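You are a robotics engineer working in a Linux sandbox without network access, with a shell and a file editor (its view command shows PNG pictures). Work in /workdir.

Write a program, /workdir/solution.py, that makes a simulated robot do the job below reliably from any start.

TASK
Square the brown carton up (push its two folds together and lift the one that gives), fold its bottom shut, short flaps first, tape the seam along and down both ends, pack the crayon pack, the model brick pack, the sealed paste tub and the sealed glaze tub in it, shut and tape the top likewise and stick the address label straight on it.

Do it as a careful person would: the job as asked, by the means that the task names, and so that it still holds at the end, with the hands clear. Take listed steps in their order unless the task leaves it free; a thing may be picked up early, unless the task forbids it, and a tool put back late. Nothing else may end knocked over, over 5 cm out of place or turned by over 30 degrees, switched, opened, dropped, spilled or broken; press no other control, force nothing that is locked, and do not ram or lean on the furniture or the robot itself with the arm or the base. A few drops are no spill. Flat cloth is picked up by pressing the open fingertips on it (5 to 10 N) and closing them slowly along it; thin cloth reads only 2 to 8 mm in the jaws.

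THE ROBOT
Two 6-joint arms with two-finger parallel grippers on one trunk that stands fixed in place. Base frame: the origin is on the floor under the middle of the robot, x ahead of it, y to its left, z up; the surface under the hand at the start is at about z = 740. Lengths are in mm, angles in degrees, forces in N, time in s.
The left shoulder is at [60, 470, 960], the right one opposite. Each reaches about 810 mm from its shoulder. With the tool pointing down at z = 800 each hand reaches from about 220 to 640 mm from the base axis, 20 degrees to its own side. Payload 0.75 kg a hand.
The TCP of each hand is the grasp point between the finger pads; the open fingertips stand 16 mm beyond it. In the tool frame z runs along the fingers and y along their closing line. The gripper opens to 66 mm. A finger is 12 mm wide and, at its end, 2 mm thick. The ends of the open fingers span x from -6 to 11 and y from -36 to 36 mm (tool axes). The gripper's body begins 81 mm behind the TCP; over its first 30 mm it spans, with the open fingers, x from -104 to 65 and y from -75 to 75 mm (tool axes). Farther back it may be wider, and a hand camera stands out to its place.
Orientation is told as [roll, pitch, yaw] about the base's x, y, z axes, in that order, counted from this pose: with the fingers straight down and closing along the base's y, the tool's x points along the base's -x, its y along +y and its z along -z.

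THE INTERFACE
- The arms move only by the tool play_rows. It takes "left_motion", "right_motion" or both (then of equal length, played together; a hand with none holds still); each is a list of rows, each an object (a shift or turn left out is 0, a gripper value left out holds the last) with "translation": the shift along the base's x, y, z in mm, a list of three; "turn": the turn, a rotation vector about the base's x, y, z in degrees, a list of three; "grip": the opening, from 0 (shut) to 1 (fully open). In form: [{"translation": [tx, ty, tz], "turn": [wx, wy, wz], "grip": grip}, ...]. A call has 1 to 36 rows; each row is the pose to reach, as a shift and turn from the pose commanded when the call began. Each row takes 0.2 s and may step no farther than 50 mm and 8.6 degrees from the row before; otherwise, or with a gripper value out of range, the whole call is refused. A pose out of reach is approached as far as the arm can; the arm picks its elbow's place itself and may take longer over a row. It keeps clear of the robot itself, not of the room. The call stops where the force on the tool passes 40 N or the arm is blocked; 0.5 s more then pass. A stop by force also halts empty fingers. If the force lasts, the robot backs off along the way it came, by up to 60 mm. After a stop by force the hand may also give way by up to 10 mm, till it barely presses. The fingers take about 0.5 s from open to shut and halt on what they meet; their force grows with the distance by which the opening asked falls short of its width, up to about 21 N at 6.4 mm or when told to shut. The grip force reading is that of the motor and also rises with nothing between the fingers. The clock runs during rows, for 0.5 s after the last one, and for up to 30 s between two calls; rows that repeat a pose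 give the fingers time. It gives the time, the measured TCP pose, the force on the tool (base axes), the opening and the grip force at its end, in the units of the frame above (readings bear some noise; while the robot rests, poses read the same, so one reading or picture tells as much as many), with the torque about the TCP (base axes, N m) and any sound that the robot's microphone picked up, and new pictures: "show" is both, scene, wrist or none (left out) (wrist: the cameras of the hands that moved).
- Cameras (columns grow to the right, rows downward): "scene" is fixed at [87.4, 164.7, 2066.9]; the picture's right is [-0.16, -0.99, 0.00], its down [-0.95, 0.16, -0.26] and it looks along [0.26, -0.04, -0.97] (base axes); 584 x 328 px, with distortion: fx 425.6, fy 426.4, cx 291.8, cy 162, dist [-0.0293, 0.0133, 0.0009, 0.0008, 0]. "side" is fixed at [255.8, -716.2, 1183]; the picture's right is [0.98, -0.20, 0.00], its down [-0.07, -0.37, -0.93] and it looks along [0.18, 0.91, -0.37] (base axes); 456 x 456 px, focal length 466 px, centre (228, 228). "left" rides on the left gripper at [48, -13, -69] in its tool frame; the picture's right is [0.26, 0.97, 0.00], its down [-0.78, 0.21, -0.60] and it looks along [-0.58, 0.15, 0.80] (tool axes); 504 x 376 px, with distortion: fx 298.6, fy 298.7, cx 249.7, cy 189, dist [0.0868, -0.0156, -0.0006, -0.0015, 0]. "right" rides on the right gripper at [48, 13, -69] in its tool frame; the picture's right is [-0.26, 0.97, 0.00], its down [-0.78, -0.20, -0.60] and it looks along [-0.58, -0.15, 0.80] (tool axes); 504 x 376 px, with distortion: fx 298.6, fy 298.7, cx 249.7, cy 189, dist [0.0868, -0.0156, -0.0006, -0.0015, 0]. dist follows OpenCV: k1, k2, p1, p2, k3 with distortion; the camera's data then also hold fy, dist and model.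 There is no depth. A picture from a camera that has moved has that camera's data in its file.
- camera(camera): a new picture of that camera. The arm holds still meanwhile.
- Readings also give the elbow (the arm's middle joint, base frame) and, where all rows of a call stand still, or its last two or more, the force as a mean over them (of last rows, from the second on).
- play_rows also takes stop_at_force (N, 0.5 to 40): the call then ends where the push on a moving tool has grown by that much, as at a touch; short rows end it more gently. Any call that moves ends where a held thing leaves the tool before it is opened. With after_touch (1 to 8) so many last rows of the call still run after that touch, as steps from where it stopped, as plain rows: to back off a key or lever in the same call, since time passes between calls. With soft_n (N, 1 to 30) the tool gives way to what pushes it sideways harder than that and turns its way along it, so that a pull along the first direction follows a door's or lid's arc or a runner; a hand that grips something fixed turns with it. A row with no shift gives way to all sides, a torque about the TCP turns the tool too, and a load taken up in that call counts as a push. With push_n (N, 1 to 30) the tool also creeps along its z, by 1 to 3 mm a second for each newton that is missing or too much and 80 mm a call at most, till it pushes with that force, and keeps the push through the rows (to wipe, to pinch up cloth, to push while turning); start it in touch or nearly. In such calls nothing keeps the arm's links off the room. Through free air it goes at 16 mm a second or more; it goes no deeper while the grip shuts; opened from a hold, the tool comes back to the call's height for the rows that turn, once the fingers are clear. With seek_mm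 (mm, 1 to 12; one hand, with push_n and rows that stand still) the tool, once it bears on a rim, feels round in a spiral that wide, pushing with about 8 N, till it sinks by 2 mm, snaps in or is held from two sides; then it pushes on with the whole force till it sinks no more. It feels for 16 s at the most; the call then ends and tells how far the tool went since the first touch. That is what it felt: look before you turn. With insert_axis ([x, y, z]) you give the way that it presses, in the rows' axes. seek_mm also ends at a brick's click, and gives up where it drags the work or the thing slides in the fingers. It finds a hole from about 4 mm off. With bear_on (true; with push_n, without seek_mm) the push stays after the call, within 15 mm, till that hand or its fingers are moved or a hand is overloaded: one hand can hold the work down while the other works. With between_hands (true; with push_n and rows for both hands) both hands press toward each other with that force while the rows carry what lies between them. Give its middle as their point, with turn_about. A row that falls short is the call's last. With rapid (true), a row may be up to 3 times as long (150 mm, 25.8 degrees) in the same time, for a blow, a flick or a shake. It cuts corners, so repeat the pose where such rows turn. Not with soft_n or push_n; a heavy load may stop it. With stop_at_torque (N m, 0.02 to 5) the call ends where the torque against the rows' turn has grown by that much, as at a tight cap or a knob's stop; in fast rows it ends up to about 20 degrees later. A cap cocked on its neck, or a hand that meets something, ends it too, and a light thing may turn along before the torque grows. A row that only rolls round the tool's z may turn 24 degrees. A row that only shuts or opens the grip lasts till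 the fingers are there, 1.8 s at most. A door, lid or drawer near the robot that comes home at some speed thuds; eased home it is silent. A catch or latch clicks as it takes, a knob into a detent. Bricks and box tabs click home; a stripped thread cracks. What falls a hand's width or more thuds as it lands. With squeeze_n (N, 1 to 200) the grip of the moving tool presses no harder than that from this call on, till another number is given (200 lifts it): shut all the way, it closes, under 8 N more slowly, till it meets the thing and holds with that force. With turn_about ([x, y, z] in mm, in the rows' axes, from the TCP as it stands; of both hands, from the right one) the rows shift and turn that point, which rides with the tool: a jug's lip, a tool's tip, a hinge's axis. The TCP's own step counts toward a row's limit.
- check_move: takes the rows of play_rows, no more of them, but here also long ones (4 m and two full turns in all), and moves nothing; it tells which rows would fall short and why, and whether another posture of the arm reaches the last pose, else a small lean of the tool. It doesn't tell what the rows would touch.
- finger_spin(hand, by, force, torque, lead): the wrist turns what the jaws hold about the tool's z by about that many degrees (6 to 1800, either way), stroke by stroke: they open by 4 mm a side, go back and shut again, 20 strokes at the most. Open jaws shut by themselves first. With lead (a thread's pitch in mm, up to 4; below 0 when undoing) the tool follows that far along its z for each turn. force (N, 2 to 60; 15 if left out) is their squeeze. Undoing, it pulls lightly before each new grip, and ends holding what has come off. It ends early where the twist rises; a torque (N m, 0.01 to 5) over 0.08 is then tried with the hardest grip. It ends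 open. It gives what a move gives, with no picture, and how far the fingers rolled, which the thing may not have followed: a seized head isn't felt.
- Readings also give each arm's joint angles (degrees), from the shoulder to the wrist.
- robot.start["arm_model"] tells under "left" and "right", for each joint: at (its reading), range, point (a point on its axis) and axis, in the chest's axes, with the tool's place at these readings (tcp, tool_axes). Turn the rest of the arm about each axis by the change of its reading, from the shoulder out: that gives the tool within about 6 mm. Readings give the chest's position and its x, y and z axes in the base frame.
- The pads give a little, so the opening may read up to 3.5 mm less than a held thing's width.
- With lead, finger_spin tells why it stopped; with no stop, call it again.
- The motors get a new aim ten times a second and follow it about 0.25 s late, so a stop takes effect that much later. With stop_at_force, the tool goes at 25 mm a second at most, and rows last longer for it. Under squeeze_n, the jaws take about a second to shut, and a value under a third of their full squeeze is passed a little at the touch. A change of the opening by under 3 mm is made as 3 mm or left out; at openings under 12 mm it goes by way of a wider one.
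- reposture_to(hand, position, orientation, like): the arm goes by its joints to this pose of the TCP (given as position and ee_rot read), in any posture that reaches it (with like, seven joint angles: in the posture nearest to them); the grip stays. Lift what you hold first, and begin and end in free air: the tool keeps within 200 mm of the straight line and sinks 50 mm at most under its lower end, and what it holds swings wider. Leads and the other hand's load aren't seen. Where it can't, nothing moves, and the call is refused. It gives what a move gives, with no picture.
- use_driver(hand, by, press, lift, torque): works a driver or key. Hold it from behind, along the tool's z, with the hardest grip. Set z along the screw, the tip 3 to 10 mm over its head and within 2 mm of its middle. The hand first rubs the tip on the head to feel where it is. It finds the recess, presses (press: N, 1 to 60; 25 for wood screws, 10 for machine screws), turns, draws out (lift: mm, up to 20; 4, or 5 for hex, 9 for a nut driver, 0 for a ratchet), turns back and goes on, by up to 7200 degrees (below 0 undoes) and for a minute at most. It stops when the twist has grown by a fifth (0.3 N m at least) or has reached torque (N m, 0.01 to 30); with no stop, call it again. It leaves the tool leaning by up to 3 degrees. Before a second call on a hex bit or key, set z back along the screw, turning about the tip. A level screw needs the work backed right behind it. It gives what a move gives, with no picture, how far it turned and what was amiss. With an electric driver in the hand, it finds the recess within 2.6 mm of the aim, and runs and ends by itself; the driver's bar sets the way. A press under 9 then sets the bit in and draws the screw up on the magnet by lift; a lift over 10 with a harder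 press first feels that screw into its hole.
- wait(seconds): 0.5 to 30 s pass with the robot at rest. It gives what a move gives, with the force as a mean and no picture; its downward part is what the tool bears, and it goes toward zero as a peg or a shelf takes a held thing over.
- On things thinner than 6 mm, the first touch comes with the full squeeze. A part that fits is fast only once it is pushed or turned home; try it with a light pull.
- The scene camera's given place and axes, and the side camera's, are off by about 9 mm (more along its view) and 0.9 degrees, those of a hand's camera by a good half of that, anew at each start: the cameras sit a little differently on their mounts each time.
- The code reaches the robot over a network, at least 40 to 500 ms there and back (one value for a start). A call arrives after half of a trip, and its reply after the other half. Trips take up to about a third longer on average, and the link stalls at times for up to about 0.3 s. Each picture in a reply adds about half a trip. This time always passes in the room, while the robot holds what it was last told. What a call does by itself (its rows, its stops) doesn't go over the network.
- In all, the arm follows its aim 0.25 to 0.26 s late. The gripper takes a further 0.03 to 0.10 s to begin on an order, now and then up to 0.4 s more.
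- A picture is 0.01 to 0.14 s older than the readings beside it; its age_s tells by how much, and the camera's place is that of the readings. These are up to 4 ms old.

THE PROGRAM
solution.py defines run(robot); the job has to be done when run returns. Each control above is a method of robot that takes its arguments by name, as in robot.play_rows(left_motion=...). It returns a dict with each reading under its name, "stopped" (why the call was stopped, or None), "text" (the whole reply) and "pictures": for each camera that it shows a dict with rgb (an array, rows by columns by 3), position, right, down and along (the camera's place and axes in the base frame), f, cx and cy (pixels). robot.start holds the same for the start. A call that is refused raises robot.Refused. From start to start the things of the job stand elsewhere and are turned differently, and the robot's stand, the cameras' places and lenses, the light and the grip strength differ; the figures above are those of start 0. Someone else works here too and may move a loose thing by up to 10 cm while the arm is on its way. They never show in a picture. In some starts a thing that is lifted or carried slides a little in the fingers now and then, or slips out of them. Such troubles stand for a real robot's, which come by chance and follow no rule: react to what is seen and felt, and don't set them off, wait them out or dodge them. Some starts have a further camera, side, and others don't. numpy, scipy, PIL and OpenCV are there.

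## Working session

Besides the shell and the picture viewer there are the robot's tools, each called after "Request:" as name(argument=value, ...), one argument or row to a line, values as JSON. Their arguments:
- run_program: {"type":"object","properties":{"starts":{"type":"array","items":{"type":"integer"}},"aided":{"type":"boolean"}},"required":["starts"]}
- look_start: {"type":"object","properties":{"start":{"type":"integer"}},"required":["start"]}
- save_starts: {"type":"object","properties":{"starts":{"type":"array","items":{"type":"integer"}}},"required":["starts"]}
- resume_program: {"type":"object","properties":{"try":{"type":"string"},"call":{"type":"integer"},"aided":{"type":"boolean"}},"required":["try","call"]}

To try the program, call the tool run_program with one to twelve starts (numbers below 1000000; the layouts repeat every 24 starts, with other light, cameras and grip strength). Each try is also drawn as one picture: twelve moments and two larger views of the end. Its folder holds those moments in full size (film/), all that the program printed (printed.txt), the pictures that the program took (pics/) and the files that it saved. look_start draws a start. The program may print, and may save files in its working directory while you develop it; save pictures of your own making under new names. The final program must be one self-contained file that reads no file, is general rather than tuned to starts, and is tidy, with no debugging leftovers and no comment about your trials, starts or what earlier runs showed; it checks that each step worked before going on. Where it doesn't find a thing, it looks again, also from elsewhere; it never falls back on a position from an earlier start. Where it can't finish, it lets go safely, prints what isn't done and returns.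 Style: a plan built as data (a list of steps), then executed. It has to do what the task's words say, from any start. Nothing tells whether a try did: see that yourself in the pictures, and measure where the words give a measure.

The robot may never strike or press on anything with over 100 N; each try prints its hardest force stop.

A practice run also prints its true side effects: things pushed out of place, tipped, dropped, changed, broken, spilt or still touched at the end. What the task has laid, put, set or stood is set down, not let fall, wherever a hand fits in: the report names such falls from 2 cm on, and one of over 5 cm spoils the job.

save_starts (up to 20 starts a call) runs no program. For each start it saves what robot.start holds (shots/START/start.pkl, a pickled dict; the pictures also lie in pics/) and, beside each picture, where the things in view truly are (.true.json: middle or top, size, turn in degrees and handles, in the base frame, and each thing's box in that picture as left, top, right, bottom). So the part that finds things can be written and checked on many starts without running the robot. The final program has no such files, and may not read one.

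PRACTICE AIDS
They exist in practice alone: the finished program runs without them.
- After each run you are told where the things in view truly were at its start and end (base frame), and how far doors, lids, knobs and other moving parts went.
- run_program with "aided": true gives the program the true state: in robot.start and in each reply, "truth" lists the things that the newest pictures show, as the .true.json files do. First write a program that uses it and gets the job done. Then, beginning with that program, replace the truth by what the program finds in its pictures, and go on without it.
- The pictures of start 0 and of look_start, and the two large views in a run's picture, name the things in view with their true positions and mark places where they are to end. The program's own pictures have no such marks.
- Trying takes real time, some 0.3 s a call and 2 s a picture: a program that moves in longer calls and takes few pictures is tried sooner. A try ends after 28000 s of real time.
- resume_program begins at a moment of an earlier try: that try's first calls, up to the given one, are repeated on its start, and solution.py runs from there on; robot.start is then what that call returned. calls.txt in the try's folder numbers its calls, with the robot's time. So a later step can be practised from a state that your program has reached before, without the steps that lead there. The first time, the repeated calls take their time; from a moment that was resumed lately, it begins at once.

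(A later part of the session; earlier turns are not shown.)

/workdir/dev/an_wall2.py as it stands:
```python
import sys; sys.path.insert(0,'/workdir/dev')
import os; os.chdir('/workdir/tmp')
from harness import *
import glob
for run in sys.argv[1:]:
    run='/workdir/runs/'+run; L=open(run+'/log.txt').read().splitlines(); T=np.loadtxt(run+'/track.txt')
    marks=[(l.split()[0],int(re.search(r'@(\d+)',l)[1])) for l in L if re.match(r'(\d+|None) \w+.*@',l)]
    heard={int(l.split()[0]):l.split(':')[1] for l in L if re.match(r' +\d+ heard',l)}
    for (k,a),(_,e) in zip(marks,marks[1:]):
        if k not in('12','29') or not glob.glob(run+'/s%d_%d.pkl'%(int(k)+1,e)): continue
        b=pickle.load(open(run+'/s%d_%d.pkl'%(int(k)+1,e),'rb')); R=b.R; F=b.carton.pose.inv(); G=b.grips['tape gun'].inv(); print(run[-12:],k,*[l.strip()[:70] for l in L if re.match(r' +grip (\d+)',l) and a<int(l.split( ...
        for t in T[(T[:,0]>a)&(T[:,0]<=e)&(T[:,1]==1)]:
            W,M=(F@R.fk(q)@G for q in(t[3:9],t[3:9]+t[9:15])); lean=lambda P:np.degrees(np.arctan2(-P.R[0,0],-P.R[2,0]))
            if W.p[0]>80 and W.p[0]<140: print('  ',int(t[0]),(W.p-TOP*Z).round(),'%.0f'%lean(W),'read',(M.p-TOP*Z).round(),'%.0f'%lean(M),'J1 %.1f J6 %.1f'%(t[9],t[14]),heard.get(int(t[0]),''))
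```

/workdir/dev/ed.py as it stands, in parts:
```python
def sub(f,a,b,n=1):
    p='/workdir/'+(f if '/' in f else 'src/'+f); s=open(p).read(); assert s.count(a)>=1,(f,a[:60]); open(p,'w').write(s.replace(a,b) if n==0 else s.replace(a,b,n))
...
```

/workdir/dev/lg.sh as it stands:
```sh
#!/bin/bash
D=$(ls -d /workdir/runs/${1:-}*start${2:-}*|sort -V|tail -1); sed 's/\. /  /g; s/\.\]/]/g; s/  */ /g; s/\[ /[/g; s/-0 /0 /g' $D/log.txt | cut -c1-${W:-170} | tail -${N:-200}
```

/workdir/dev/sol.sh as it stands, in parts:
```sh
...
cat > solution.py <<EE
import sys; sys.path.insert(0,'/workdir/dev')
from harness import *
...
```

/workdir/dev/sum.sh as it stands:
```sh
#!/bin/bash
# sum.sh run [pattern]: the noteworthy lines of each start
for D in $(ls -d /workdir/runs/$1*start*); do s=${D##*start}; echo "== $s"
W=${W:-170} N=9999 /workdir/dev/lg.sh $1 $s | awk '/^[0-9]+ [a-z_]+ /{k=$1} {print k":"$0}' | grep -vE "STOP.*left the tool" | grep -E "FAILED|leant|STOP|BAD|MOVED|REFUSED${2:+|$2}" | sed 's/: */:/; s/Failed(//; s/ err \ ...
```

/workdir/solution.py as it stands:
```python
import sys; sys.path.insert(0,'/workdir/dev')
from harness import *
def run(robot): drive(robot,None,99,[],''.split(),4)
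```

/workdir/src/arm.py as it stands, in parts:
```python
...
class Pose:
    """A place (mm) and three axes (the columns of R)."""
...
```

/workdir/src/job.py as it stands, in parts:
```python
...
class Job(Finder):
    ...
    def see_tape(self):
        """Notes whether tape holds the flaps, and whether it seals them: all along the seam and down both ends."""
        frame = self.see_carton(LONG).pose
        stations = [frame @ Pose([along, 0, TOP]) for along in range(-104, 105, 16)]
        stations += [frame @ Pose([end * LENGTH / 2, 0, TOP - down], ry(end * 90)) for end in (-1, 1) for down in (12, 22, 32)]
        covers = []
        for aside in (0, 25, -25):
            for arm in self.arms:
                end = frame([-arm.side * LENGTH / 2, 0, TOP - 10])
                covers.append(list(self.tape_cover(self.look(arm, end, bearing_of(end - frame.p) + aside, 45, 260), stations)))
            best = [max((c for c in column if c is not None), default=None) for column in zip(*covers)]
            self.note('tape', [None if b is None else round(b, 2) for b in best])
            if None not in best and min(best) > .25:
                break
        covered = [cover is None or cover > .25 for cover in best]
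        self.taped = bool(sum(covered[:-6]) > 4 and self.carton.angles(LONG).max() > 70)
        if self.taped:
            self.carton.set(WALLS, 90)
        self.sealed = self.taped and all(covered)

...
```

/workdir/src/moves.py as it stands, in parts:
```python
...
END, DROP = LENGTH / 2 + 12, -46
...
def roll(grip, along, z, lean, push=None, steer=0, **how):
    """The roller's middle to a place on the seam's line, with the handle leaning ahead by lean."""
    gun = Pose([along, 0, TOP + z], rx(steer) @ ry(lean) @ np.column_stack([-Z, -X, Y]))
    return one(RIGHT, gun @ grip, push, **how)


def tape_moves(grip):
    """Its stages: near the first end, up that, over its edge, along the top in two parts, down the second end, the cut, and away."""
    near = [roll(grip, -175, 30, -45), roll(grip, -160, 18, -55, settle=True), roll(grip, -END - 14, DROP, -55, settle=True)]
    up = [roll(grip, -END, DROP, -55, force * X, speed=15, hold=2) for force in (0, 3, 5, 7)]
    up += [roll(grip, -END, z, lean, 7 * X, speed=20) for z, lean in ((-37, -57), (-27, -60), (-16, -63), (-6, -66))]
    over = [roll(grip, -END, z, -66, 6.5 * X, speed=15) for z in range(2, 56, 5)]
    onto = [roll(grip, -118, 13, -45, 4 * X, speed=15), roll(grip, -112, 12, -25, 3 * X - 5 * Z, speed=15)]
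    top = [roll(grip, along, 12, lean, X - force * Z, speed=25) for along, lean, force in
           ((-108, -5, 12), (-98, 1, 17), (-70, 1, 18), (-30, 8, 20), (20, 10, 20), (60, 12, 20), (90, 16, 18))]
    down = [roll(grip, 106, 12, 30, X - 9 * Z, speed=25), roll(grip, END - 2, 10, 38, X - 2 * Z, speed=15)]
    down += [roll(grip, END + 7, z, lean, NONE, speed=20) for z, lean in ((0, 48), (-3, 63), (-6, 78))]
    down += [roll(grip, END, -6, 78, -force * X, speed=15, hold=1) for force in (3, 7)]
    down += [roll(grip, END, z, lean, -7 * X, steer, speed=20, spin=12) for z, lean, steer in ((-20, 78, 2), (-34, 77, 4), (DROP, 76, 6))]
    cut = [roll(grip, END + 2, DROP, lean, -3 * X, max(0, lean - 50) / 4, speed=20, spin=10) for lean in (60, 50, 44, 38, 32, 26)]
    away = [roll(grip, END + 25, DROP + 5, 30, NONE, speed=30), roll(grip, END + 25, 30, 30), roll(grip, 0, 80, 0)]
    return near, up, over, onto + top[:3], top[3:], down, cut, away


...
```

```bash
cd /workdir; python3 dev/an_wall2.py 121_start300 123_start297 123_start307 2>&1 | cut -c1-130
```

```text
121_start300 12 grip 380 pitch -2.4 roll 2.5 [-5.7 -2.7  0.2] share 0.63/56 err [ 0.1 
   412 [90. -0. 12.] 16 read [99.  1.  8.] 12 J1 -0.6 J6 3.3  rip
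   413 [106.  -0.  12.] 30 read [123.   3.   1.] 24 J1 -0.2 J6 5.6 
   414 [123.   0.  10.] 38 read [134.  -0.   6.] 34 J1 -0.1 J6 3.5 
   415 [132.   0.  -0.] 48 read [134.  -4.   2.] 46 J1 -0.5 J6 1.4 
   417 [132.  -0.  -3.] 63 read [134.  -4.  -3.] 61 J1 -0.4 J6 1.4 
   419 [132.  -0.  -6.] 78 read [133.  -3.  -8.] 76 J1 -0.3 J6 1.3 
   421 [125.   0.  -6.] 78 read [122.  -6.   0.] 77 J1 -0.8 J6 -0.1 
   422 [125.   0.  -6.] 78 read [120.  -6.   3.] 78 J1 -0.9 J6 -0.9 
   424 [125.   0. -20.] 78 read [120.  -6.   2.] 81 J1 -0.6 J6 -3.8 
   426 [125.  -0. -34.] 77 read [120.  -6.  -1.] 82 J1 -0.3 J6 -6.1 
   428 [125.  -0. -46.] 76 read [122.  -6.  -8.] 82 J1 0.1 J6 -7.3 
   430 [127.  -0. -46.] 60 read [123.  -6. -41.] 60 J1 -0.7 J6 -0.7  rip
   432 [127.  -0. -46.] 50 read [124.  -5. -41.] 50 J1 -0.6 J6 -0.2 
   434 [127.  -0. -46.] 44 read [123.  -6. -40.] 44 J1 -0.7 J6 0.1 
   435 [127.   0. -46.] 38 read [125.  -4. -40.] 38 J1 -0.4 J6 -0.2  snap
121_start300 29 grip 941 pitch -0.4 roll 1.9 [-2.1 -3.6  4. ] share 0.68/62 err [-1.7 
   972 [90.  0. 12.] 16 read [94.  1. 10.] 14 J1 -0.2 J6 1.7  rip
   973 [106.   0.  12.] 30 read [122.   6.   2.] 25 J1 0.5 J6 4.0 
   974 [123.  -0.  10.] 38 read [136.   6.   1.] 34 J1 0.4 J6 3.3 
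   975 [132.   0.   0.] 48 read [135.   3.  -4.] 47 J1 0.1 J6 1.3 
   977 [132.   0.  -3.] 63 read [135.   3.  -9.] 62 J1 0.2 J6 1.1 
   979 [132.   0.  -6.] 78 read [133.   2. -11.] 76 J1 0.1 J6 1.3 
   981 [125.   0.  -6.] 78 read [126.   2.  -9.] 77 J1 0.1 J6 1.0 
   982 [125.   0.  -6.] 78 read [125.   3. -10.] 77 J1 0.2 J6 1.1  rip
   984 [125.  -0. -20.] 78 read [125.   3. -21.] 77 J1 0.2 J6 0.6  rip
   986 [125.   0. -34.] 77 read [125.   3. -35.] 77 J1 0.1 J6 -0.0 
   988 [125.  -0. -46.] 76 read [125.   4. -46.] 76 J1 0.3 J6 -0.2  rip
   990 [127.  -0. -46.] 60 read [125.   2. -46.] 60 J1 0.0 J6 -0.5 
   992 [127.   0. -46.] 50 read [125.   3. -47.] 50 J1 0.1 J6 -0.5 
   994 [127.  -0. -46.] 44 read [125.   1. -46.] 44 J1 -0.0 J6 -0.6 
   995 [127.  -0. -46.] 38 read [126.   2. -46.] 38 J1 0.1 J6 -0.8  snap
123_start297 12 grip 372 pitch -1.4 roll -1.0 [ 3.1 -0.2  0.6] share 0.56/50 err [-1.8
   409 [90.  0. 12.] 16 read [103.   4.   4.] 12 J1 0.1 J6 3.2 
   410 [106.   0.  12.] 30 read [121.   6.   2.] 25 J1 0.3 J6 4.5 
   411 [123.  -0.  10.] 38 read [134.   4.   1.] 35 J1 0.3 J6 3.1 
   412 [132.  -0.  -0.] 48 read [135.   1.  -6.] 47 J1 -0.0 J6 1.2 
   414 [132.  -0.  -3.] 63 read [133.   1.  -8.] 62 J1 -0.1 J6 1.2 
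   416 [132.  -0.  -6.] 78 read [132.   0. -12.] 77 J1 -0.2 J6 1.5 
   418 [125.  -0.  -6.] 78 read [126.  -1.  -9.] 77 J1 -0.1 J6 0.8  rip
   419 [125.  -0.  -6.] 78 read [121.  -2.  -6.] 78 J1 -0.5 J6 -0.1 
   421 [125.  -0. -20.] 78 read [114.  -6. -22.] 79 J1 -1.3 J6 -0.7 
   423 [125.  -0. -34.] 77 read [113.  -4. -30.] 78 J1 -1.1 J6 -1.3 
   425 [125.  -0. -46.] 76 read [112.  -5. -42.] 78 J1 -1.1 J6 -1.5 
   427 [127.   0. -46.] 60 read [114.  -4. -46.] 61 J1 -1.0 J6 -1.0 
   429 [127.   0. -46.] 50 read [115.  -3. -47.] 51 J1 -0.9 J6 -1.2 
   430 [127.   0. -46.] 44 read [115.  -4. -45.] 46 J1 -0.9 J6 -1.9 
   431 [127.   0. -46.] 38 read [113.  -5. -45.] 40 J1 -1.0 J6 -2.2 
   432 [127.   0. -46.] 32 read [112.  -4. -46.] 34 J1 -1.0 J6 -2.0 
   433 [127.  -0. -46.] 26 read [114.  -4. -46.] 28 J1 -0.8 J6 -1.9 
123_start297 12 grip 544 pitch -2.2 roll -0.6 [-3.5 -2.2 -2. ] share 0.57/51 err [ 1.3
   578 [90. -0. 12.] 16 read [92.  3.  8.] 15 J1 -0.1 J6 0.8  rip
   579 [106.  -0.  12.] 30 read [123.   9.   1.] 25 J1 0.5 J6 3.9  rip
   580 [123.   0.  10.] 38 read [133.   8.   1.] 35 J1 0.4 J6 2.3 
   582 [132.   0.  -0.] 48 read [133.   5.  -5.] 47 J1 0.2 J6 1.0 
   584 [132.  -0.  -3.] 63 read [133.   5. -10.] 62 J1 0.2 J6 1.1 
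   586 [132.   0.  -6.] 78 read [133.   3. -11.] 77 J1 0.1 J6 0.6 
   588 [125.  -0.  -6.] 78 read [124.   3.  -8.] 77 J1 0.1 J6 0.4 
   589 [125.  -0.  -6.] 78 read [122.   3.  -6.] 78 J1 -0.0 J6 0.0  rip
   591 [125.   0. -20.] 78 read [120.   2. -21.] 78 J1 -0.2 J6 -0.3  rip
   593 [125.   0. -34.] 77 read [119.   1. -31.] 78 J1 -0.3 J6 -0.9  rip
   595 [125.  -0. -46.] 76 read [119.   1. -46.] 77 J1 -0.4 J6 -1.2 
   597 [127.  -0. -46.] 60 read [117.  -0. -45.] 61 J1 -0.6 J6 -1.5 
   599 [127.   0. -46.] 50 read [115.  -0. -45.] 52 J1 -0.6 J6 -2.0 
   601 [127.   0. -46.] 44 read [115.  -1. -44.] 46 J1 -0.6 J6 -2.4 
   603 [127.   0. -46.] 38 read [115.   0. -44.] 40 J1 -0.5 J6 -2.2 
   604 [127.  -0. -46.] 32 read [117.   0. -46.] 34 J1 -0.4 J6 -1.9 
   605 [127.  -0. -46.] 26 read [119.   1. -45.] 28 J1 -0.1 J6 -1.7 
123_start297 29 grip 1121 pitch -2.1 roll 2.2 [ 1.1 -2.  -2.3] share 0.66/59 err [-3.3
   1159 [90. -0. 12.] 16 read [105.   5.   8.] 12 J1 0.4 J6 3.9 
   1160 [106.   0.  12.] 30 read [123.   7.   4.] 25 J1 0.7 J6 4.4 
   1161 [123.   0.  10.] 38 read [134.   5.   4.] 35 J1 0.5 J6 3.0 
   1162 [132.  -0.   0.] 48 read [135.   3.  -4.] 47 J1 0.2 J6 1.2 
   1164 [132.   0.  -3.] 63 read [135.   2.  -8.] 62 J1 0.1 J6 1.3 
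   1166 [132.  -0.  -6.] 78 read [133.   1. -10.] 76 J1 0.0 J6 1.9 
   1168 [125.  -0.  -6.] 78 read [130.   2.  -8.] 77 J1 0.4 J6 0.8  rip
   1170 [125.  -0.  -6.] 78 read [125.   0.  -6.] 77 J1 -0.0 J6 0.3 
   1172 [125.  -0. -20.] 78 read [123.   0. -20.] 78 J1 -0.2 J6 0.5  rip
   1174 [125.   0. -34.] 77 read [122.   0. -34.] 77 J1 -0.2 J6 -0.0  rip
   1176 [125.   0. -46.] 76 read [122.  -0. -43.] 76 J1 -0.2 J6 -0.5  snap, rip
   1178 [127.   0. -46.] 60 read [118.  -1. -44.] 61 J1 -0.6 J6 -1.0 
   1180 [127.   0. -46.] 50 read [117.  -1. -44.] 51 J1 -0.5 J6 -1.3 
   1182 [127.  -0. -46.] 44 read [116.  -1. -44.] 46 J1 -0.5 J6 -1.6 
   1183 [127.  -0. -46.] 38 read [118.  -0. -44.] 39 J1 -0.3 J6 -1.5 
   1184 [127.  -0. -46.] 32 read [119.   1. -45.] 34 J1 -0.2 J6 -1.5 
   1185 [127.   0. -46.] 26 read [122.   1. -44.] 27 J1 -0.0 J6 -1.6 
123_start307 12 grip 339 pitch -1.7 roll 1.5 [-1.6 -2.2  1.8] share 0.66/61 err [ 0.7 
   372 [90.  0. 12.] 16 read [98.  0. 10.] 12 J1 -0.3 J6 3.7  rip, rip
   373 [106.   0.  12.] 30 read [111.  -0.  10.] 27 J1 -0.3 J6 3.3 
   374 [123.  -0.  10.] 38 read [131.   4.   1.] 35 J1 0.2 J6 3.4 
   375 [132.  -0.   0.] 48 read [133.   1.  -5.] 47 J1 -0.0 J6 1.2 
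   377 [132.   0.  -3.] 63 read [133.   1.  -9.] 62 J1 0.0 J6 1.3 
   379 [132.  -0.  -6.] 78 read [130.   1. -12.] 77 J1 -0.2 J6 1.6 
   381 [125.  -0.  -6.] 78 read [127.   0.  -8.] 77 J1 0.1 J6 1.2  rip
   382 [125.  -0.  -6.] 78 read [124.  -0.  -9.] 77 J1 -0.1 J6 1.2 
   384 [125.  -0. -20.] 78 read [123.   1. -24.] 77 J1 -0.2 J6 1.3  rip
   386 [125.  -0. -34.] 77 read [122.   1. -37.] 77 J1 -0.2 J6 0.6  rip
   388 [125.   0. -46.] 76 read [122.   1. -48.] 76 J1 -0.1 J6 0.4 
   390 [127.  -0. -46.] 60 read [118.  -2. -46.] 61 J1 -0.7 J6 -0.6 
   392 [127.  -0. -46.] 50 read [116.  -1. -46.] 51 J1 -0.6 J6 -0.9 
   393 [127.   0. -46.] 44 read [115.  -3. -45.] 45 J1 -0.8 J6 -1.2 
   394 [127.   0. -46.] 38 read [117.  -1. -45.] 40 J1 -0.4 J6 -1.4 
   395 [127.  -0. -46.] 32 read [119.  -1. -45.] 33 J1 -0.3 J6 -1.0 
   396 [127.   0. -46.] 26 read [121.  -1. -44.] 27 J1 -0.2 J6 -1.1 
123_start307 29 grip 889 pitch 0.6 roll -0.0 [-0.7 -0.4 -1.2] share 0.70/64 err [-1.  
   921 [90. -0. 12.] 16 read [97. -1. 13.] 12 J1 -0.5 J6 3.8  rip
   922 [106.  -0.  12.] 30 read [114.   0.  12.] 26 J1 -0.1 J6 2.9  rip
   923 [123.  -0.  10.] 38 read [132.   3.   3.] 34 J1 0.1 J6 3.6 
   924 [132.  -0.  -0.] 48 read [134.   0.  -2.] 46 J1 -0.1 J6 1.3 
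   926 [132.  -0.  -3.] 63 read [133.   0.  -6.] 61 J1 -0.2 J6 1.3 
   928 [132.   0.  -6.] 78 read [130.   0.  -9.] 77 J1 -0.2 J6 1.2 
   930 [125.  -0.  -6.] 78 read [129.  -0.  -6.] 76 J1 0.1 J6 1.4  rip
   931 [125.  -0.  -6.] 78 read [128.   1.  -6.] 76 J1 0.1 J6 1.3 
   933 [125.  -0. -20.] 78 read [125.   1. -23.] 76 J1 -0.0 J6 1.6  rip
   935 [125.   0. -34.] 77 read [124.   1. -35.] 76 J1 -0.1 J6 0.9  rip
   937 [125.  -0. -46.] 76 read [124.  -0. -48.] 75 J1 -0.3 J6 0.6  snap, rip
   939 [127.  -0. -46.] 60 read [120.  -2. -45.] 60 J1 -0.6 J6 -0.3 
   941 [127.   0. -46.] 50 read [119.  -3. -44.] 50 J1 -0.7 J6 -0.5 
   943 [127.   0. -46.] 44 read [119.  -4. -44.] 45 J1 -0.8 J6 -0.5 
   944 [127.  -0. -46.] 38 read [120.  -3. -44.] 39 J1 -0.5 J6 -0.8 
   945 [127.   0. -46.] 32 read [121.  -2. -44.] 33 J1 -0.3 J6 -1.2 
   946 [127.   0. -46.] 26 read [123.  -2. -43.] 27 J1 -0.2 J6 -1.2 
```

```bash
cd /workdir; cat src/arm.py
```

```text
import re
from collections import namedtuple
from functools import lru_cache

import cv2
import numpy as np
from scipy.optimize import least_squares
from scipy.spatial.transform import Rotation

A = np.array
X, Y, Z = np.eye(3)
DOWN = np.diag([-1.0, 1.0, -1.0])
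TABLE = 740.0


def unit(v):
    v = np.asarray(v, float)
    return v / np.linalg.norm(v)


def rx(a):
    c, s = np.cos(np.radians(a)), np.sin(np.radians(a))
    return A([[1.0, 0, 0], [0, c, -s], [0, s, c]])


def ry(a):
    c, s = np.cos(np.radians(a)), np.sin(np.radians(a))
    return A([[c, 0, s], [0, 1.0, 0], [-s, 0, c]])


def rz(a):
    c, s = np.cos(np.radians(a)), np.sin(np.radians(a))
    return A([[c, -s, 0], [s, c, 0], [0, 0, 1.0]])


def turn(w):
    return cv2.Rodrigues(np.radians(np.asarray(w, float)))[0]


def turn_of(R):
    return np.degrees(Rotation.from_matrix(R).as_rotvec())


def wrap(a, period=360.0):
    return (a + period / 2) % period - period / 2


class Pose:
    """A place (mm) and three axes (the columns of R)."""

    def __init__(self, p=(0, 0, 0), R=None):
        self.p = np.asarray(p, float)
        self.R = np.eye(3) if R is None else R

    def __matmul__(self, other):
        return Pose(self.p + self.R @ other.p, self.R @ other.R)

    def __call__(self, points):
        return self.p + np.asarray(points, float) @ self.R.T

    def __add__(self, shift):
        return Pose(self.p + np.asarray(shift, float), self.R)

    def inv(self):
        return Pose(-self.R.T @ self.p, self.R.T)

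    def toward(self, other, share):
        return Pose(self.p + (other.p - self.p) * share, turn(turn_of(other.R @ self.R.T) * share) @ self.R)

    def apart(self, other):
        return np.linalg.norm(other.p - self.p), np.linalg.norm(turn_of(other.R @ self.R.T))


def axes(z, y):
    """Tool axes with the fingers along z and the closing line as near to y as may be."""
    z = unit(z)
    y = unit(np.asarray(y, float) - z * (z @ y))
    return np.column_stack([np.cross(y, z), y, z])


def tilt(bearing, angle, roll=0):
    """Tool axes with the fingers tipped from straight down toward a bearing."""
    return rz(bearing) @ ry(-angle) @ DOWN @ rz(roll)


def tip_at(place, R, x=2.8, y=0.0):
    """The pose that brings a point at the fingers' ends to this place."""
    return Pose(A(place, float) - R @ A([x, y, 16]), R)


def bearing_of(v):
    return np.degrees(np.arctan2(v[1], v[0]))


class Failed(Exception):
    pass


class Unreachable(Failed):
    pass


class Stopped(Failed):
    pass


LIMITS = A([[-175, 175], [-104, 70], [8, 178], [-175, 175], [-105, 126], [-175, 175]], float)
UPPER, FORE, HAND = np.hypot(60, 300), 300.0, 199.7
GIVE = A([.69, .16, .15, .7, .5, 6.0])
FRICTION, LOAD_FRICTION = A([.1, .2, .33, .22, .22, 0]), A([0, .6, 0, 0, 0, 0])
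# The gripper's body as balls in the tool's axes, and the x and z of the front edge of the bench that the arms stand on.
BODY = A([(0, y, -90, 20) for y in range(-50, 51, 20)] + [(x, y, z, 7) for x in (-13, 13) for y in (-70, 70) for z in (-82, -97)]
         + [(50, y, -82, 18) for y in (-8, 8)] + [(-84, y, -116, 26) for y in (-7, 7)]
         + [(35, 0, -108, 22), (-45, 0, -112, 27), (0, 0, -125, 36), (0, 0, -160, 36), (0, 0, -200, 42)], float)
BENCH_EDGE = A([180, 835])


def off_bench(aim):
    """The robot won't follow an aim at which, by its own reckoning, the hand meets the bench."""
    over = aim(BODY[:, :3])[:, ::2] - BENCH_EDGE
    gaps = np.linalg.norm(np.maximum(over, 0), axis=1) + np.minimum(over.max(1), 0) - BODY[:, 3]
    over = over[gaps.argmin()]
    way = np.maximum(over, 0) if over.max() > 0 else over == over.max()
    return aim + np.insert(unit(way), 1, 0) * max(0, 1 - gaps.min())


class Arm:
    def __init__(self, name):
        self.name = name
        self.side = 1.0 if name == 'right' else -1.0
        self.shoulder = A([60, -470 * self.side, 960.0])
        self.error = np.zeros(11)
        along = unit([-.5765, -.152 * self.side, .8028])
        self.mount = Pose([48.1, 12.8 * self.side, -69.7], axes(along, np.cross(along, [-.2556 * self.side, .9668, 0])))
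        self.q = self.goal = self.aim = None
        self.trim, self.lead, self.drift = np.zeros((3, 6))
        self.gap = 66.0
        self.force = np.zeros(3)
        self.take(None)

    def take(self, name, carried=(), load=None, point=(2.8, 0, 16)):
        """What the hand holds: its balls, its mass and the middle of that, and the point that it presses with (tool axes)."""
        self.holds, self.carried, self.load, self.point = name, A(carried, float).reshape(-1, 4), load, A(point, float)

    def chain(self, q):
        g = self.side
        upper = rz(g * q[0]) @ ry(q[1])
        fore = upper @ ry(q[2])
        elbow = self.shoulder + upper @ A([60, 0, 300.0])
        wrist = elbow + fore[:, 2] * FORE
        rolled = fore @ rz(g * q[3])
        R = rolled @ ry(q[4]) @ rz(g * q[5])
        joints = [g * Z, upper[:, 1], upper[:, 1], g * fore[:, 2], rolled[:, 1], g * R[:, 2]]
        return Pose(wrist + R[:, 2] * HAND, R), elbow, wrist, joints

    def solve(self, pose, near):
        w = pose.p - pose.R[:, 2] * HAND - self.shoulder
        d = np.linalg.norm(w)
        if not 60 < d < UPPER + FORE - .01:
            raise Unreachable(self.name)
        swing = np.degrees(np.arctan2(w[1], w[0]))
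        lean = np.degrees(np.arctan2(np.hypot(w[0], w[1]), w[2]))
        lift = lean - np.degrees(np.arccos((UPPER ** 2 + d * d - FORE ** 2) / (2 * UPPER * d)) + np.arctan2(60, 300))
        fore = lean + np.degrees(np.arccos((FORE ** 2 + d * d - UPPER ** 2) / (2 * FORE * d)))
        M = (rz(swing) @ ry(fore)).T @ pose.R
        bend = np.degrees(np.arccos(np.clip(M[2, 2], -1, 1)))
        roll, spin = np.degrees(np.arctan2([M[1, 2], M[2, 1]], [M[0, 2], -M[2, 0]])) * self.side
        both = [A([swing * self.side, lift, fore - lift, wrap(roll + k), s * bend, wrap(spin + k)])
                for s, k in ((1, 0), (-1, 180))]
        return min(both, key=lambda q: np.abs(q - near)[3:].sum())

    def base(self, error):
        R = turn([error[9], error[10], 0])
        return Pose(self.shoulder - R @ self.shoulder + error[6:9], R)

    def fk(self, q, error=None):
        error = self.error if error is None else error
        return self.base(error) @ self.chain(q + error[:6])[0]

    def ik(self, pose, near=None):
        near = A([0, 0, 0, 0, 60.0, 0]) if near is None else near
        return self.solve(self.base(self.error).inv() @ pose, near + self.error[:6]) - self.error[:6]

    def sag(self, q, force=np.zeros(3)):
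        """How far the joints give under the arm's weight, its load and a force that it exerts."""
        tool, elbow, wrist, joints = self.chain(q)
        loads = [(-7.8 * Z, self.shoulder * .35 + elbow * .65, 1), (-7.4 * Z, elbow * .45 + wrist * .55, 2),
                 (-6.9 * Z, tool([-15, 0, -130]), 5), (-force, tool(self.point), 5)]
        if self.load:
            loads.append((-9.81 * self.load[0] * Z, tool(self.load[1]), 5))
        pivots = A([self.shoulder, self.shoulder, elbow, wrist, wrist, wrist])
        torque = sum((np.cross(at - pivots, f) * joints).sum(1) * (np.arange(6) <= last) for f, at, last in loads)
        return GIVE * torque / 1000

    def motor_aim(self, q, force, drift=0.0):
        """What to command so that the joints get to q, drifting that way (-1 to 1) against their friction."""
        sag = self.sag(q, force)
        return off_bench(self.chain(q - sag + (FRICTION + LOAD_FRICTION * np.abs(sag)) * drift + self.trim + self.lead)[0])

    def make_up(self, firm):
        """The shoulder's swing gives way most to a load; a firm arm is aimed off by what it misses."""
        most = .9 * abs(self.sag(self.goal, self.force)[0]) * firm
        self.lead[0] = np.clip(self.lead[0] + self.goal[0] - self.q[0], -most, most)

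    @property
    def pose(self):
        return self.fk(self.q)

    @property
    def target(self):
        return self.fk(self.goal)


def room(q):
    return np.minimum(q - LIMITS[:, 0], LIMITS[:, 1] - q).min()


class Rig:
    def __init__(self, robot):
        self.robot = robot
        self.L, self.R = Arm('left'), Arm('right')
        self.arms = (self.L, self.R)
        self.stopped, self.sounds = None, ''
        self.read(robot.start)
        for arm in self.arms:
            arm.goal = arm.q
            arm.aim = arm.chain(arm.q - arm.sag(arm.q))[0]

    def read(self, reply):
        self.reply = reply
        for arm in self.arms:
            q = np.delete(A(reply[arm.name + '_joint angles'], float), 2)
            R = Rotation.from_euler('xyz', reply[arm.name + '_ee_rot'], degrees=True).as_matrix() @ DOWN
            try:
                fine = arm.solve(Pose(reply[arm.name + '_position'], R), q)
            except Unreachable:
                fine = q
            arm.q = fine if np.abs(fine - q).max() < .4 else q
            arm.gap = reply[arm.name + '_finger_gap']

    def sync(self, arm, q, force=None):
        """Command a pose outright, so that the shifts which follow start from a known one."""
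        force = arm.force if force is None else force
        aim = arm.motor_aim(q, force) if np.abs(q - arm.q).max() < 12 else None
        arm.goal = q if aim else arm.q
        aim = aim or arm.motor_aim(arm.q, force)
        angles = Rotation.from_matrix(aim.R @ DOWN).as_euler('xyz', degrees=True)
        try:
            self.read(self.robot.reposture_to(hand=arm.name, position=aim.p.tolist(), orientation=angles.tolist(), like=np.insert(arm.goal, 2, 0).tolist()))
        except self.robot.Refused:
            if not self.stopped:
                return
        arm.aim = aim

    def rows_for(self, tracks, hold, forces):
        """Each arm's joint angles, force and motor aim, from where it is on, in steps that the robot accepts."""
        count, rows = max(len(t) for t in tracks.values()), {}
        for arm, track in tracks.items():
            track = list(track) + [track[-1]] * (count + hold - len(track))
            given = np.vstack([arm.force, forces.get(arm, arm.force)])
            at = np.arange(1, len(track) + 1) / count
            rows[arm], drift = [(arm.goal, arm.force, arm.aim)], np.zeros(6)
            for q, force in zip(track, np.column_stack([np.interp(at, (0, 1), f) for f in given.T])):
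                drift = np.clip(drift + (q - rows[arm][-1][0]) / .06, -1, 1)
                rows[arm].append((q, force, arm.motor_aim(q, force, drift)))
            arm.drift = np.where(drift == 0, arm.drift, drift)
        for i in range(count + hold, 0, -1):
            parts = int(max(max(A(r[i - 1][2].apart(r[i][2])) / [44, 7.8]) for r in rows.values())) + 1
            for r in rows.values():
                (q0, _, aim0), (q, force, aim) = r[i - 1:i + 1]
                r[i:i] = [(q0 + (q - q0) * k / parts, force, aim0.toward(aim, k / parts)) for k in range(1, parts)]
        return rows

    def send(self, aims, grips=()):
        call = {}
        for arm, poses in aims.items():
            grip = {'grip': float(np.clip(grips[arm] / 66, 0, 1))} if arm in grips else {}
            call[arm.name + '_motion'] = [dict(translation=(aim.p - arm.aim.p).tolist(), turn=turn_of(aim.R @ arm.aim.R.T).tolist(), **grip) for aim in poses]
        self.read(self.robot.play_rows(**call))
        for arm, poses in aims.items():
            arm.aim = poses[-1]
        lines = self.reply['text'].splitlines()
        self.stopped = self.reply['stopped'] or ''.join(line for line in lines if 'out of reach' in line)
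        self.sounds += ''.join(line for line in lines if line.startswith('heard'))

    def take_up_friction(self, arm, track):
        """A loaded, stretched arm's friction would read as a blow if it all came within one call."""
        steps = np.diff([arm.goal] + list(track), axis=0)
        if arm.load and arm.goal[2] < 80 and (steps * steps[0] >= 0)[:, 1:3].all() and steps.any():
            self.send({arm: [arm.motor_aim(arm.goal, arm.force, .9 * np.clip(steps.sum(0) / .06, -1, 1))]})

    def play(self, tracks, grips=(), hold=0, forces=None, persist=4):
        """tracks: each arm's joint angles, row by row; forces: what each is to exert by the end."""
        self.sounds = ''
        for arm, track in tracks.items():
            self.take_up_friction(arm, track)
        rows = self.rows_for(tracks, hold, forces or {})
        done, count = 1, len(rows[arm])
        while done < count:
            end = min(count, done + 34)
            for arm in rows:
                end = next((i for i in range(done + 1, end) if arm.aim.apart(rows[arm][i][2])[1] > 165), end)
            aims = {}
            for arm in rows:
                arm.goal, arm.force, last = rows[arm][end - 1]
                aims[arm] = [row[2] for row in rows[arm][done:end]] + [last, arm.motor_aim(arm.goal, arm.force)]
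            self.send(aims, grips)
            if not self.stopped:
                done = end
            elif persist and self.false_alarm(rows):
                row = re.search(r'in row (\d+)', self.stopped)
                done = min(done + int(row[1]) - 1 if row else end, end - 1)
                for arm in rows:
                    arm.goal, arm.force, _ = rows[arm][done - 1]
                self.resume()
                persist -= 1
            else:
                for arm in self.arms if 'measured one' in self.stopped else rows:
                    arm.force, arm.trim, arm.lead = np.zeros(3), np.zeros(6), np.zeros(6)
                    self.sync(arm, arm.q)
                raise Stopped(self.stopped)

    def resume(self):
        """A stop drops both arms' commands; this takes them up again, the one that presses less first and without its force."""
        for _ in range(3):
            for arm in sorted(self.arms, key=lambda arm: -arm.force[2]):
                self.sync(arm, arm.goal, arm.force * (arm.force[2] < -5))
            if not self.reply['stopped']:
                break

    def false_alarm(self, arms):
        """A flap that slides along the fingers counts as a thing lost, and a stretched arm's friction reads as a great force."""
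        if 'left the tool' in self.stopped:
            return not any(arm.holds and arm.gap < 1 for arm in arms)
        return 'force on the tool' in self.stopped and any(arm.name in self.stopped and arm.q[2] < 85 for arm in arms)

    def tracks(self, paths, speed, spin):
        paths = {arm: list(p) if isinstance(p, (list, tuple)) else [p] for arm, p in paths.items()}
        legs = max(len(p) for p in paths.values())
        paths = {arm: [arm.target] + p + [p[-1]] * (legs - len(p)) for arm, p in paths.items()}
        tracks = {arm: [arm.goal] for arm in paths}
        for i in range(legs):
            n = max(max(d / speed, a / spin) for d, a in (p[i].apart(p[i + 1]) for p in paths.values()))
            n = max(1, int(np.ceil(n * 5)))
            for arm, p in paths.items():
                for k in range(1, n + 1):
                    q = arm.ik(p[i].toward(p[i + 1], k / n), tracks[arm][-1])
                    if room(q) < 0 or np.abs(q - tracks[arm][-1]).max() > 40:
                        raise Unreachable(f'{arm.name} {q.round()}')
                    tracks[arm].append(q)
        return {arm: t[1:] for arm, t in tracks.items()}

    def move(self, paths, speed=100, spin=25, **options):
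        self.play(self.tracks(paths, speed, spin), **options)

    def swing(self, goals, **options):
        """Straight in joint space."""
        n = 1
        for arm, q in goals.items():
            arm.trim = np.zeros(6)
            poses = [arm.fk(arm.goal + (q - arm.goal) * u) for u in np.linspace(0, 1, 11)]
            n = max(n, max(max(d / 30, a / 6) for d, a in (a.apart(b) for a, b in zip(poses, poses[1:]))) * 10)
        n = int(np.ceil(n))
        self.play({arm: [arm.goal + (q - arm.goal) * k / n for k in range(1, n + 1)] for arm, q in goals.items()}, **options)

    def settle(self, *arms, tries=2, within=1.0):
        """Backs each joint off a little and comes up again from the same side, aiming off by what it missed."""
        for _ in range(tries):
            off = [arm for arm in arms if any(A(arm.pose.apart(arm.target)) > [within, .5])]
            if not off:
                break
            for arm in off:
                arm.trim = np.clip(arm.trim + arm.goal - arm.q, -2, 2)
            self.play({arm: [arm.goal - .2 * np.where(arm.drift < 0, -1, 1)] * 2 + [arm.goal] for arm in off}, hold=1)

    def grip(self, gaps, hold=3, **options):
        self.play({arm: [arm.goal] for arm in gaps}, grips=gaps, hold=hold, **options)
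```

```bash
cd /workdir; cat dev/ed.py; python3 - <<'E'
import sys; sys.path.insert(0,'/workdir/dev')
from ed import *
sub('moves.py','((0, 48), (-3, 63), (-6, 78))]','((0, 48), (-5, 63), (-11, 78))]')
sub('moves.py','roll(grip, END, -6, 78, -force * X','roll(grip, END, -11, 78, -force * X')
sub('moves.py','((-20, 78, 2), (-34, 77, 4), (DROP, 76, 6))','((-23, 78, 2), (-35, 77, 4), (DROP, 76, 6))')
sub('job.py','''        stations = [frame @ Pose([along, 0, TOP]) for along in range(-104, 105, 16)]
        stations += [frame @ Pose([end * LENGTH / 2, 0, TOP - down], ry(end * 90)) for end in (-1, 1) for down in (12, 22, 32)]
''','''        seam = [frame @ Pose([along, 0, TOP]) for along in range(-104, 105, 16)]
        stations = seam + [frame @ Pose([end * LENGTH / 2, 0, TOP - down], ry(end * 90)) for end in (-1, 1) for down in (12, 22, 32, 50)]
''')
sub('job.py','sum(covered[:-6]) > 4','sum(covered[:len(seam)]) > 4')
E
grep -n "def tape_cover" -A22 src/find.py; P=4 dev/sol.sh 14 121_start300 12
```

```text
def sub(f,a,b,n=1):
    p='/workdir/'+(f if '/' in f else 'src/'+f); s=open(p).read(); assert s.count(a)>=1,(f,a[:60]); open(p,'w').write(s.replace(a,b) if n==0 else s.replace(a,b,n))
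def cut(f,a,b,new):
    """replace from the start of a up to (not including) b; b None = end"""
    p='/workdir/'+(f if '/' in f else 'src/'+f); s=open(p).read(); i=s.index(a); j=len(s) if b is None else s.index(b,i); open(p,'w').write(s[:i]+new+s[j:])
163:    def tape_cover(self, view, stations):
164-        """For each station, a frame on the carton's skin with y across the seam: how much redder or shinier the seam is, or None where it doesn't show."""
165-        across, light = np.r_[-8, 0, 8, -62, -52, 52, 62], cv2.GaussianBlur(np.log(view.rgb + 6.), (0, 0), 1)
166-        for station in stations:
167-            points = station(across[:, None] * Y)
168-            shown, (red, blue) = view.shows(points), (view.sample(light[..., k], view.project(points)) for k in (0, 2))
169-            plain = shown[:3].all() and shown[3:].any() and unit(view.pose.p - station.p) @ station.R[:, 2] > .25
170-            yield np.max([values[:3] - np.median(values[3:][shown[3:]]) for values in (red - blue, red)], 0).min() if plain else None
171-
172-    def label_slip(self, view):
173-        """How the label has shifted and turned in the left hand's fingers, in that tool's axes."""
174-        def slip(x):
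175-            return Pose([x[0], 0, x[1]], ry(x[2]))
176-
177-        hand = self.L.pose
178-        fit = Fit([(view.edges('white'), True)], lambda x: ((hand @ slip(x))(hanging_label(25 + x[3])), []), [4, 4, 4, 10])
179-        return slip(fit.x), fit
180-
181-    def see_in_carton(self, name):
182-        """The pose of a thing in the carton's frame, or None if it isn't there."""
183-        carton, body = self.carton, THINGS[name]
184-        rest = Pose([0, 0, carton.pose([0, 0, FLOOR + body.size[2] / 2])[2]])
185-        for rise in (88, 72):
runs/121_start300/s12_373.pkl
```

Request:
resume_program(
  try="121_start300",
  call=373,
  aided=true,
)

```text
start 300: the program ran to its end; ended at 1029 s after 92 calls; force stops 0; side effects: none; picture: runs/124_start300/film.png
truly, at the start (base frame, mm): crayon pack middle [318.0, 276.0, 758.0], turned -92.0 degrees; brown carton inside top [403.0, -41.0, 818.0], turned -75.0 degrees; model brick pack middle [405.0, 183.0, 765.0], turned -92.0 degrees; sealed paste tub middle [408.0, 293.0, 768.0], turned -92.0 degrees; sealed glaze tub middle [315.0, 168.0, 767.0], turned -92.0 degrees; address label middle [575.0, 241.0, 815.0], turned -121.0 degrees; brown carton left bottom flap middle [355.0, -17.0, 748.0], turned to 0.0 degrees (shut 90.0, open 0.0); brown carton front bottom flap middle [360.0, -52.0, 742.0], turned to 0.0 degrees (shut 90.0, open 0.0); brown carton left wall middle [437.0, 4.0, 748.0], turned to 2.0 degrees (shut 90.0, open 0.0); brown carton back bottom flap middle [398.0, -197.0, 751.0], turned to 0.0 degrees (shut 90.0, open 0.0); order parts board middle [362.0, 234.0, 744.0], turned -92.0 degrees; label feeder middle [597.0, 227.0, 777.0], turned -121.0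 degrees; brown carton right bottom flap middle [410.0, -230.0, 744.0], turned to -0.0 degrees (shut 90.0, open 0.0); brown carton back wall middle [484.0, -175.0, 751.0], turned to 178.0 degrees (shut 90.0, open 0.0); brown carton left top flap middle [519.0, 26.0, 748.0], turned to 0.0 degrees (shut 90.0, open 0.0); brown carton front top flap middle [532.0, -7.0, 742.0], turned to 0.0 degrees (shut 90.0, open 0.0)
truly, at the end (base frame, mm): brown carton middle [326.0, -147.0, 866.0], turned -67.0 degrees; crayon pack middle [318.0, 276.0, 758.0], turned -92.0 degrees; brown carton inside top [397.0, -117.0, 911.0], turned -67.0 degrees; model brick pack middle [405.0, 183.0, 765.0], turned -92.0 degrees; sealed paste tub middle [408.0, 293.0, 768.0], turned -92.0 degrees; sealed glaze tub middle [315.0, 168.0, 767.0], turned -92.0 degrees; address label middle [575.0, 241.0, 815.0], turned -121.0 degrees; brown carton right bottom flap middle [428.0, -188.0, 908.0], turned to 98.2 degrees (shut 90.0, open 0.0); brown carton right wall middle [441.0, -223.0, 866.0], turned to 87.5 degrees (shut 90.0, open 0.0); brown carton left bottom flap middle [368.0, -53.0, 911.0], turned to 93.3 degrees (shut 90.0, open 0.0); brown carton left wall middle [355.0, -17.0, 866.0], turned to 87.5 degrees (shut 90.0, open 0.0); brown carton back bottom flap middle [435.0, -108.0, 917.0], turned to 90.5 degrees (shut 90.0, open 0.0); brown carton front bottom flap middle [361.0, -132.0, 917.0], turned to 90.3 degrees (shut 90.0, open 0.0); red tape gun middle [496.0, -340.0, 769.0], turned -9.0 degrees; brown carton right top flap middle [441.0, -223.0, 782.0], turned to -0.0 degrees (shut 90.0, open 0.0); brown carton back wall middle [470.0, -94.0, 866.0], turned to 92.5 degrees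 (shut 90.0, open 0.0)
truly, parts that move: brown carton left bottom flap turns from 90 (shut) to 0 (open) degrees: 0 at the start, 0 to 155.2 on the way, 93.3 at the end; brown carton front bottom flap turns from 90 (shut) to 0 (open) degrees: 0 at the start, -0.1 to 90.4 on the way, 90.3 at the end; brown carton left wall turns from 90 (shut) to 0 (open) degrees: 2 at the start, 2 to 135 on the way, 87.5 at the end; brown carton back bottom flap turns from 90 (shut) to 0 (open) degrees: 0 at the start, -2.6 to 90.6 on the way, 90.5 at the end; brown carton right bottom flap turns from 90 (shut) to 0 (open) degrees: -0 at the start, -0 to 162.8 on the way, 98.2 at the end; brown carton back wall turns from 90 (shut) to 0 (open) degrees: 178 at the start, 45 to 178 on the way, 92.5 at the end; brown carton left top flap turns from 90 (shut) to 0 (open) degrees: 0 at the start, 0 to 0 on the way, 0 at the end; brown carton front top flap turns from 90 (shut) to 0 (open) degrees: 0 at the start, 0 to 2.1 on the way, 0.6 at the end
```

```bash
cd /workdir; python3 dev/an_wall2.py 124_start300 2>&1 | cut -c1-130; python3 dev/an_len.py 124; dev/sum.sh 124 " tape \["
```

```text
124_start300 12 grip 380 pitch -2.5 roll 2.4 [-5.1 -2.5  0.2] share 0.64/57 err [-0.3 
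   412 [90. -0. 12.] 16 read [98.  2.  9.] 13 J1 -0.3 J6 2.8  rip
   413 [106.   0.  12.] 30 read [122.   7.   0.] 25 J1 0.4 J6 4.7 
   414 [123.  -0.  10.] 38 read [133.   5.   1.] 34 J1 0.2 J6 3.3 
   415 [132.   0.   0.] 48 read [134.   2.  -4.] 46 J1 -0.1 J6 1.2 
   417 [132.   0.  -5.] 63 read [136.   1. -12.] 61 J1 0.0 J6 1.5 
   419 [132.  -0. -11.] 78 read [132.   1. -17.] 76 J1 -0.0 J6 1.6 
   421 [125.  -0. -11.] 78 read [125.   1. -16.] 77 J1 -0.1 J6 0.8 
   423 [125.  -0. -11.] 78 read [124.   1. -16.] 77 J1 -0.1 J6 0.7  rip
   425 [125.  -0. -23.] 78 read [124.   1. -25.] 77 J1 -0.1 J6 0.2  rip
   427 [125.  -0. -35.] 77 read [124.   0. -34.] 77 J1 -0.1 J6 -0.2 
   429 [125.  -0. -46.] 76 read [124.   2. -45.] 76 J1 0.0 J6 -0.3  rip
   431 [127.  -0. -46.] 60 read [124.   0. -44.] 60 J1 -0.3 J6 -0.8 
   433 [127.   0. -46.] 50 read [124.   1. -46.] 50 J1 -0.1 J6 -0.7 
   435 [127.   0. -46.] 44 read [124.   1. -46.] 44 J1 -0.1 J6 -0.4 
   436 [127.  -0. -46.] 38 read [125.   1. -47.] 38 J1 -0.1 J6 -0.2  snap
124_start300 gun [0. 0. 0.] -9.0 -9.0
== 300
14:tape [0.74, 0.65, 0.65, 0.63, 0.63, 0.63, 0.62, 0.64, 0.65, 0.69, 0.74, 0.73, 0.74, 0.8, 1.14, 1.11, 1.07, 1.09, 1.06, 1.0, 1.01, 1.02]
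```

```bash
cd /workdir; cat dev/build.py; python3 dev/build.py; wc solution.py; head -40 solution.py; grep -n "note\|open(\|pickle\|truth\|print" solution.py; python3 -m pyflakes solution.py 2>&1 | head; awk '{print length}' solution.py | sort -n | tail -3
```

```text
"""joins the sources into the single-file program"""
import re,sys
HEAD='''"""Squares up, tapes, packs, shuts and labels a carton with two arms.

Lengths are in mm, angles in degrees and forces in N. The plan is the list PLAN at the end of the file.
"""
'''
out=[HEAD]
for n in 'arm carton sight things world moves eyes find job plan'.split():
    s=open(f'/workdir/src/{n}.py').read()
    s=re.sub(r'^from \w+ import \*\n','',s,flags=re.M)
    s=re.sub(r'^ *self\.note\(.*\n','',s,flags=re.M)
    out.append(s.strip('\n')+'\n\n\n')
s=re.sub(r'\n{4,}','\n\n\n',''.join(out)).rstrip()+'\n'
compile(s,'solution.py','exec'); open(sys.argv[1] if len(sys.argv)>1 else '/workdir/solution.py','w').write(s); print(len(s.splitlines()),'lines')
2346 lines
  2346  14364 115393 solution.py
"""Squares up, tapes, packs, shuts and labels a carton with two arms.

Lengths are in mm, angles in degrees and forces in N. The plan is the list PLAN at the end of the file.
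"""
import re
from collections import namedtuple
from functools import lru_cache

import cv2
import numpy as np
from scipy.optimize import least_squares
from scipy.spatial.transform import Rotation

A = np.array
X, Y, Z = np.eye(3)
DOWN = np.diag([-1.0, 1.0, -1.0])
TABLE = 740.0


def unit(v):
    v = np.asarray(v, float)
    return v / np.linalg.norm(v)


def rx(a):
    c, s = np.cos(np.radians(a)), np.sin(np.radians(a))
    return A([[1.0, 0, 0], [0, c, -s], [0, s, c]])


def ry(a):
    c, s = np.cos(np.radians(a)), np.sin(np.radians(a))
    return A([[c, 0, s], [0, 1.0, 0], [-s, 0, c]])


def rz(a):
    c, s = np.cos(np.radians(a)), np.sin(np.radians(a))
    return A([[c, -s, 0], [s, c, 0], [0, 0, 1.0]])


def turn(w):
466:    def footprint(self):
765:    def __init__(self, level, period, bulk, *parts, prints=()):
767:        self.level, self.period, self.bulk, self.parts, self.prints = level, period, bulk, parts, prints
776:        patches = [(tint, rest(points)) for tint, points in self.parts + self.prints]
818:                prints=(('white', cuboid([*label, 0], top)),))
840:    """The border of the label's printed face, in the axes of the hand that pinches its end."""
1767:        return (min(gaps) if min(gaps) > 3 else min(carton.footprint.distance(points) for carton in cartons)) / 2 + 2
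2188:        if name in self.grips and self.note_packed(name):
2209:        if not self.note_packed(name):
2212:    def note_packed(self, name):
2324:            print(f'{name}: {trouble}')
2342:    print('Not done: ' + '; '.join(stage.what for stage in undone) if undone else 'The carton is packed, taped and labelled.')
python3.13: No module named pyflakes
169
172
175
```

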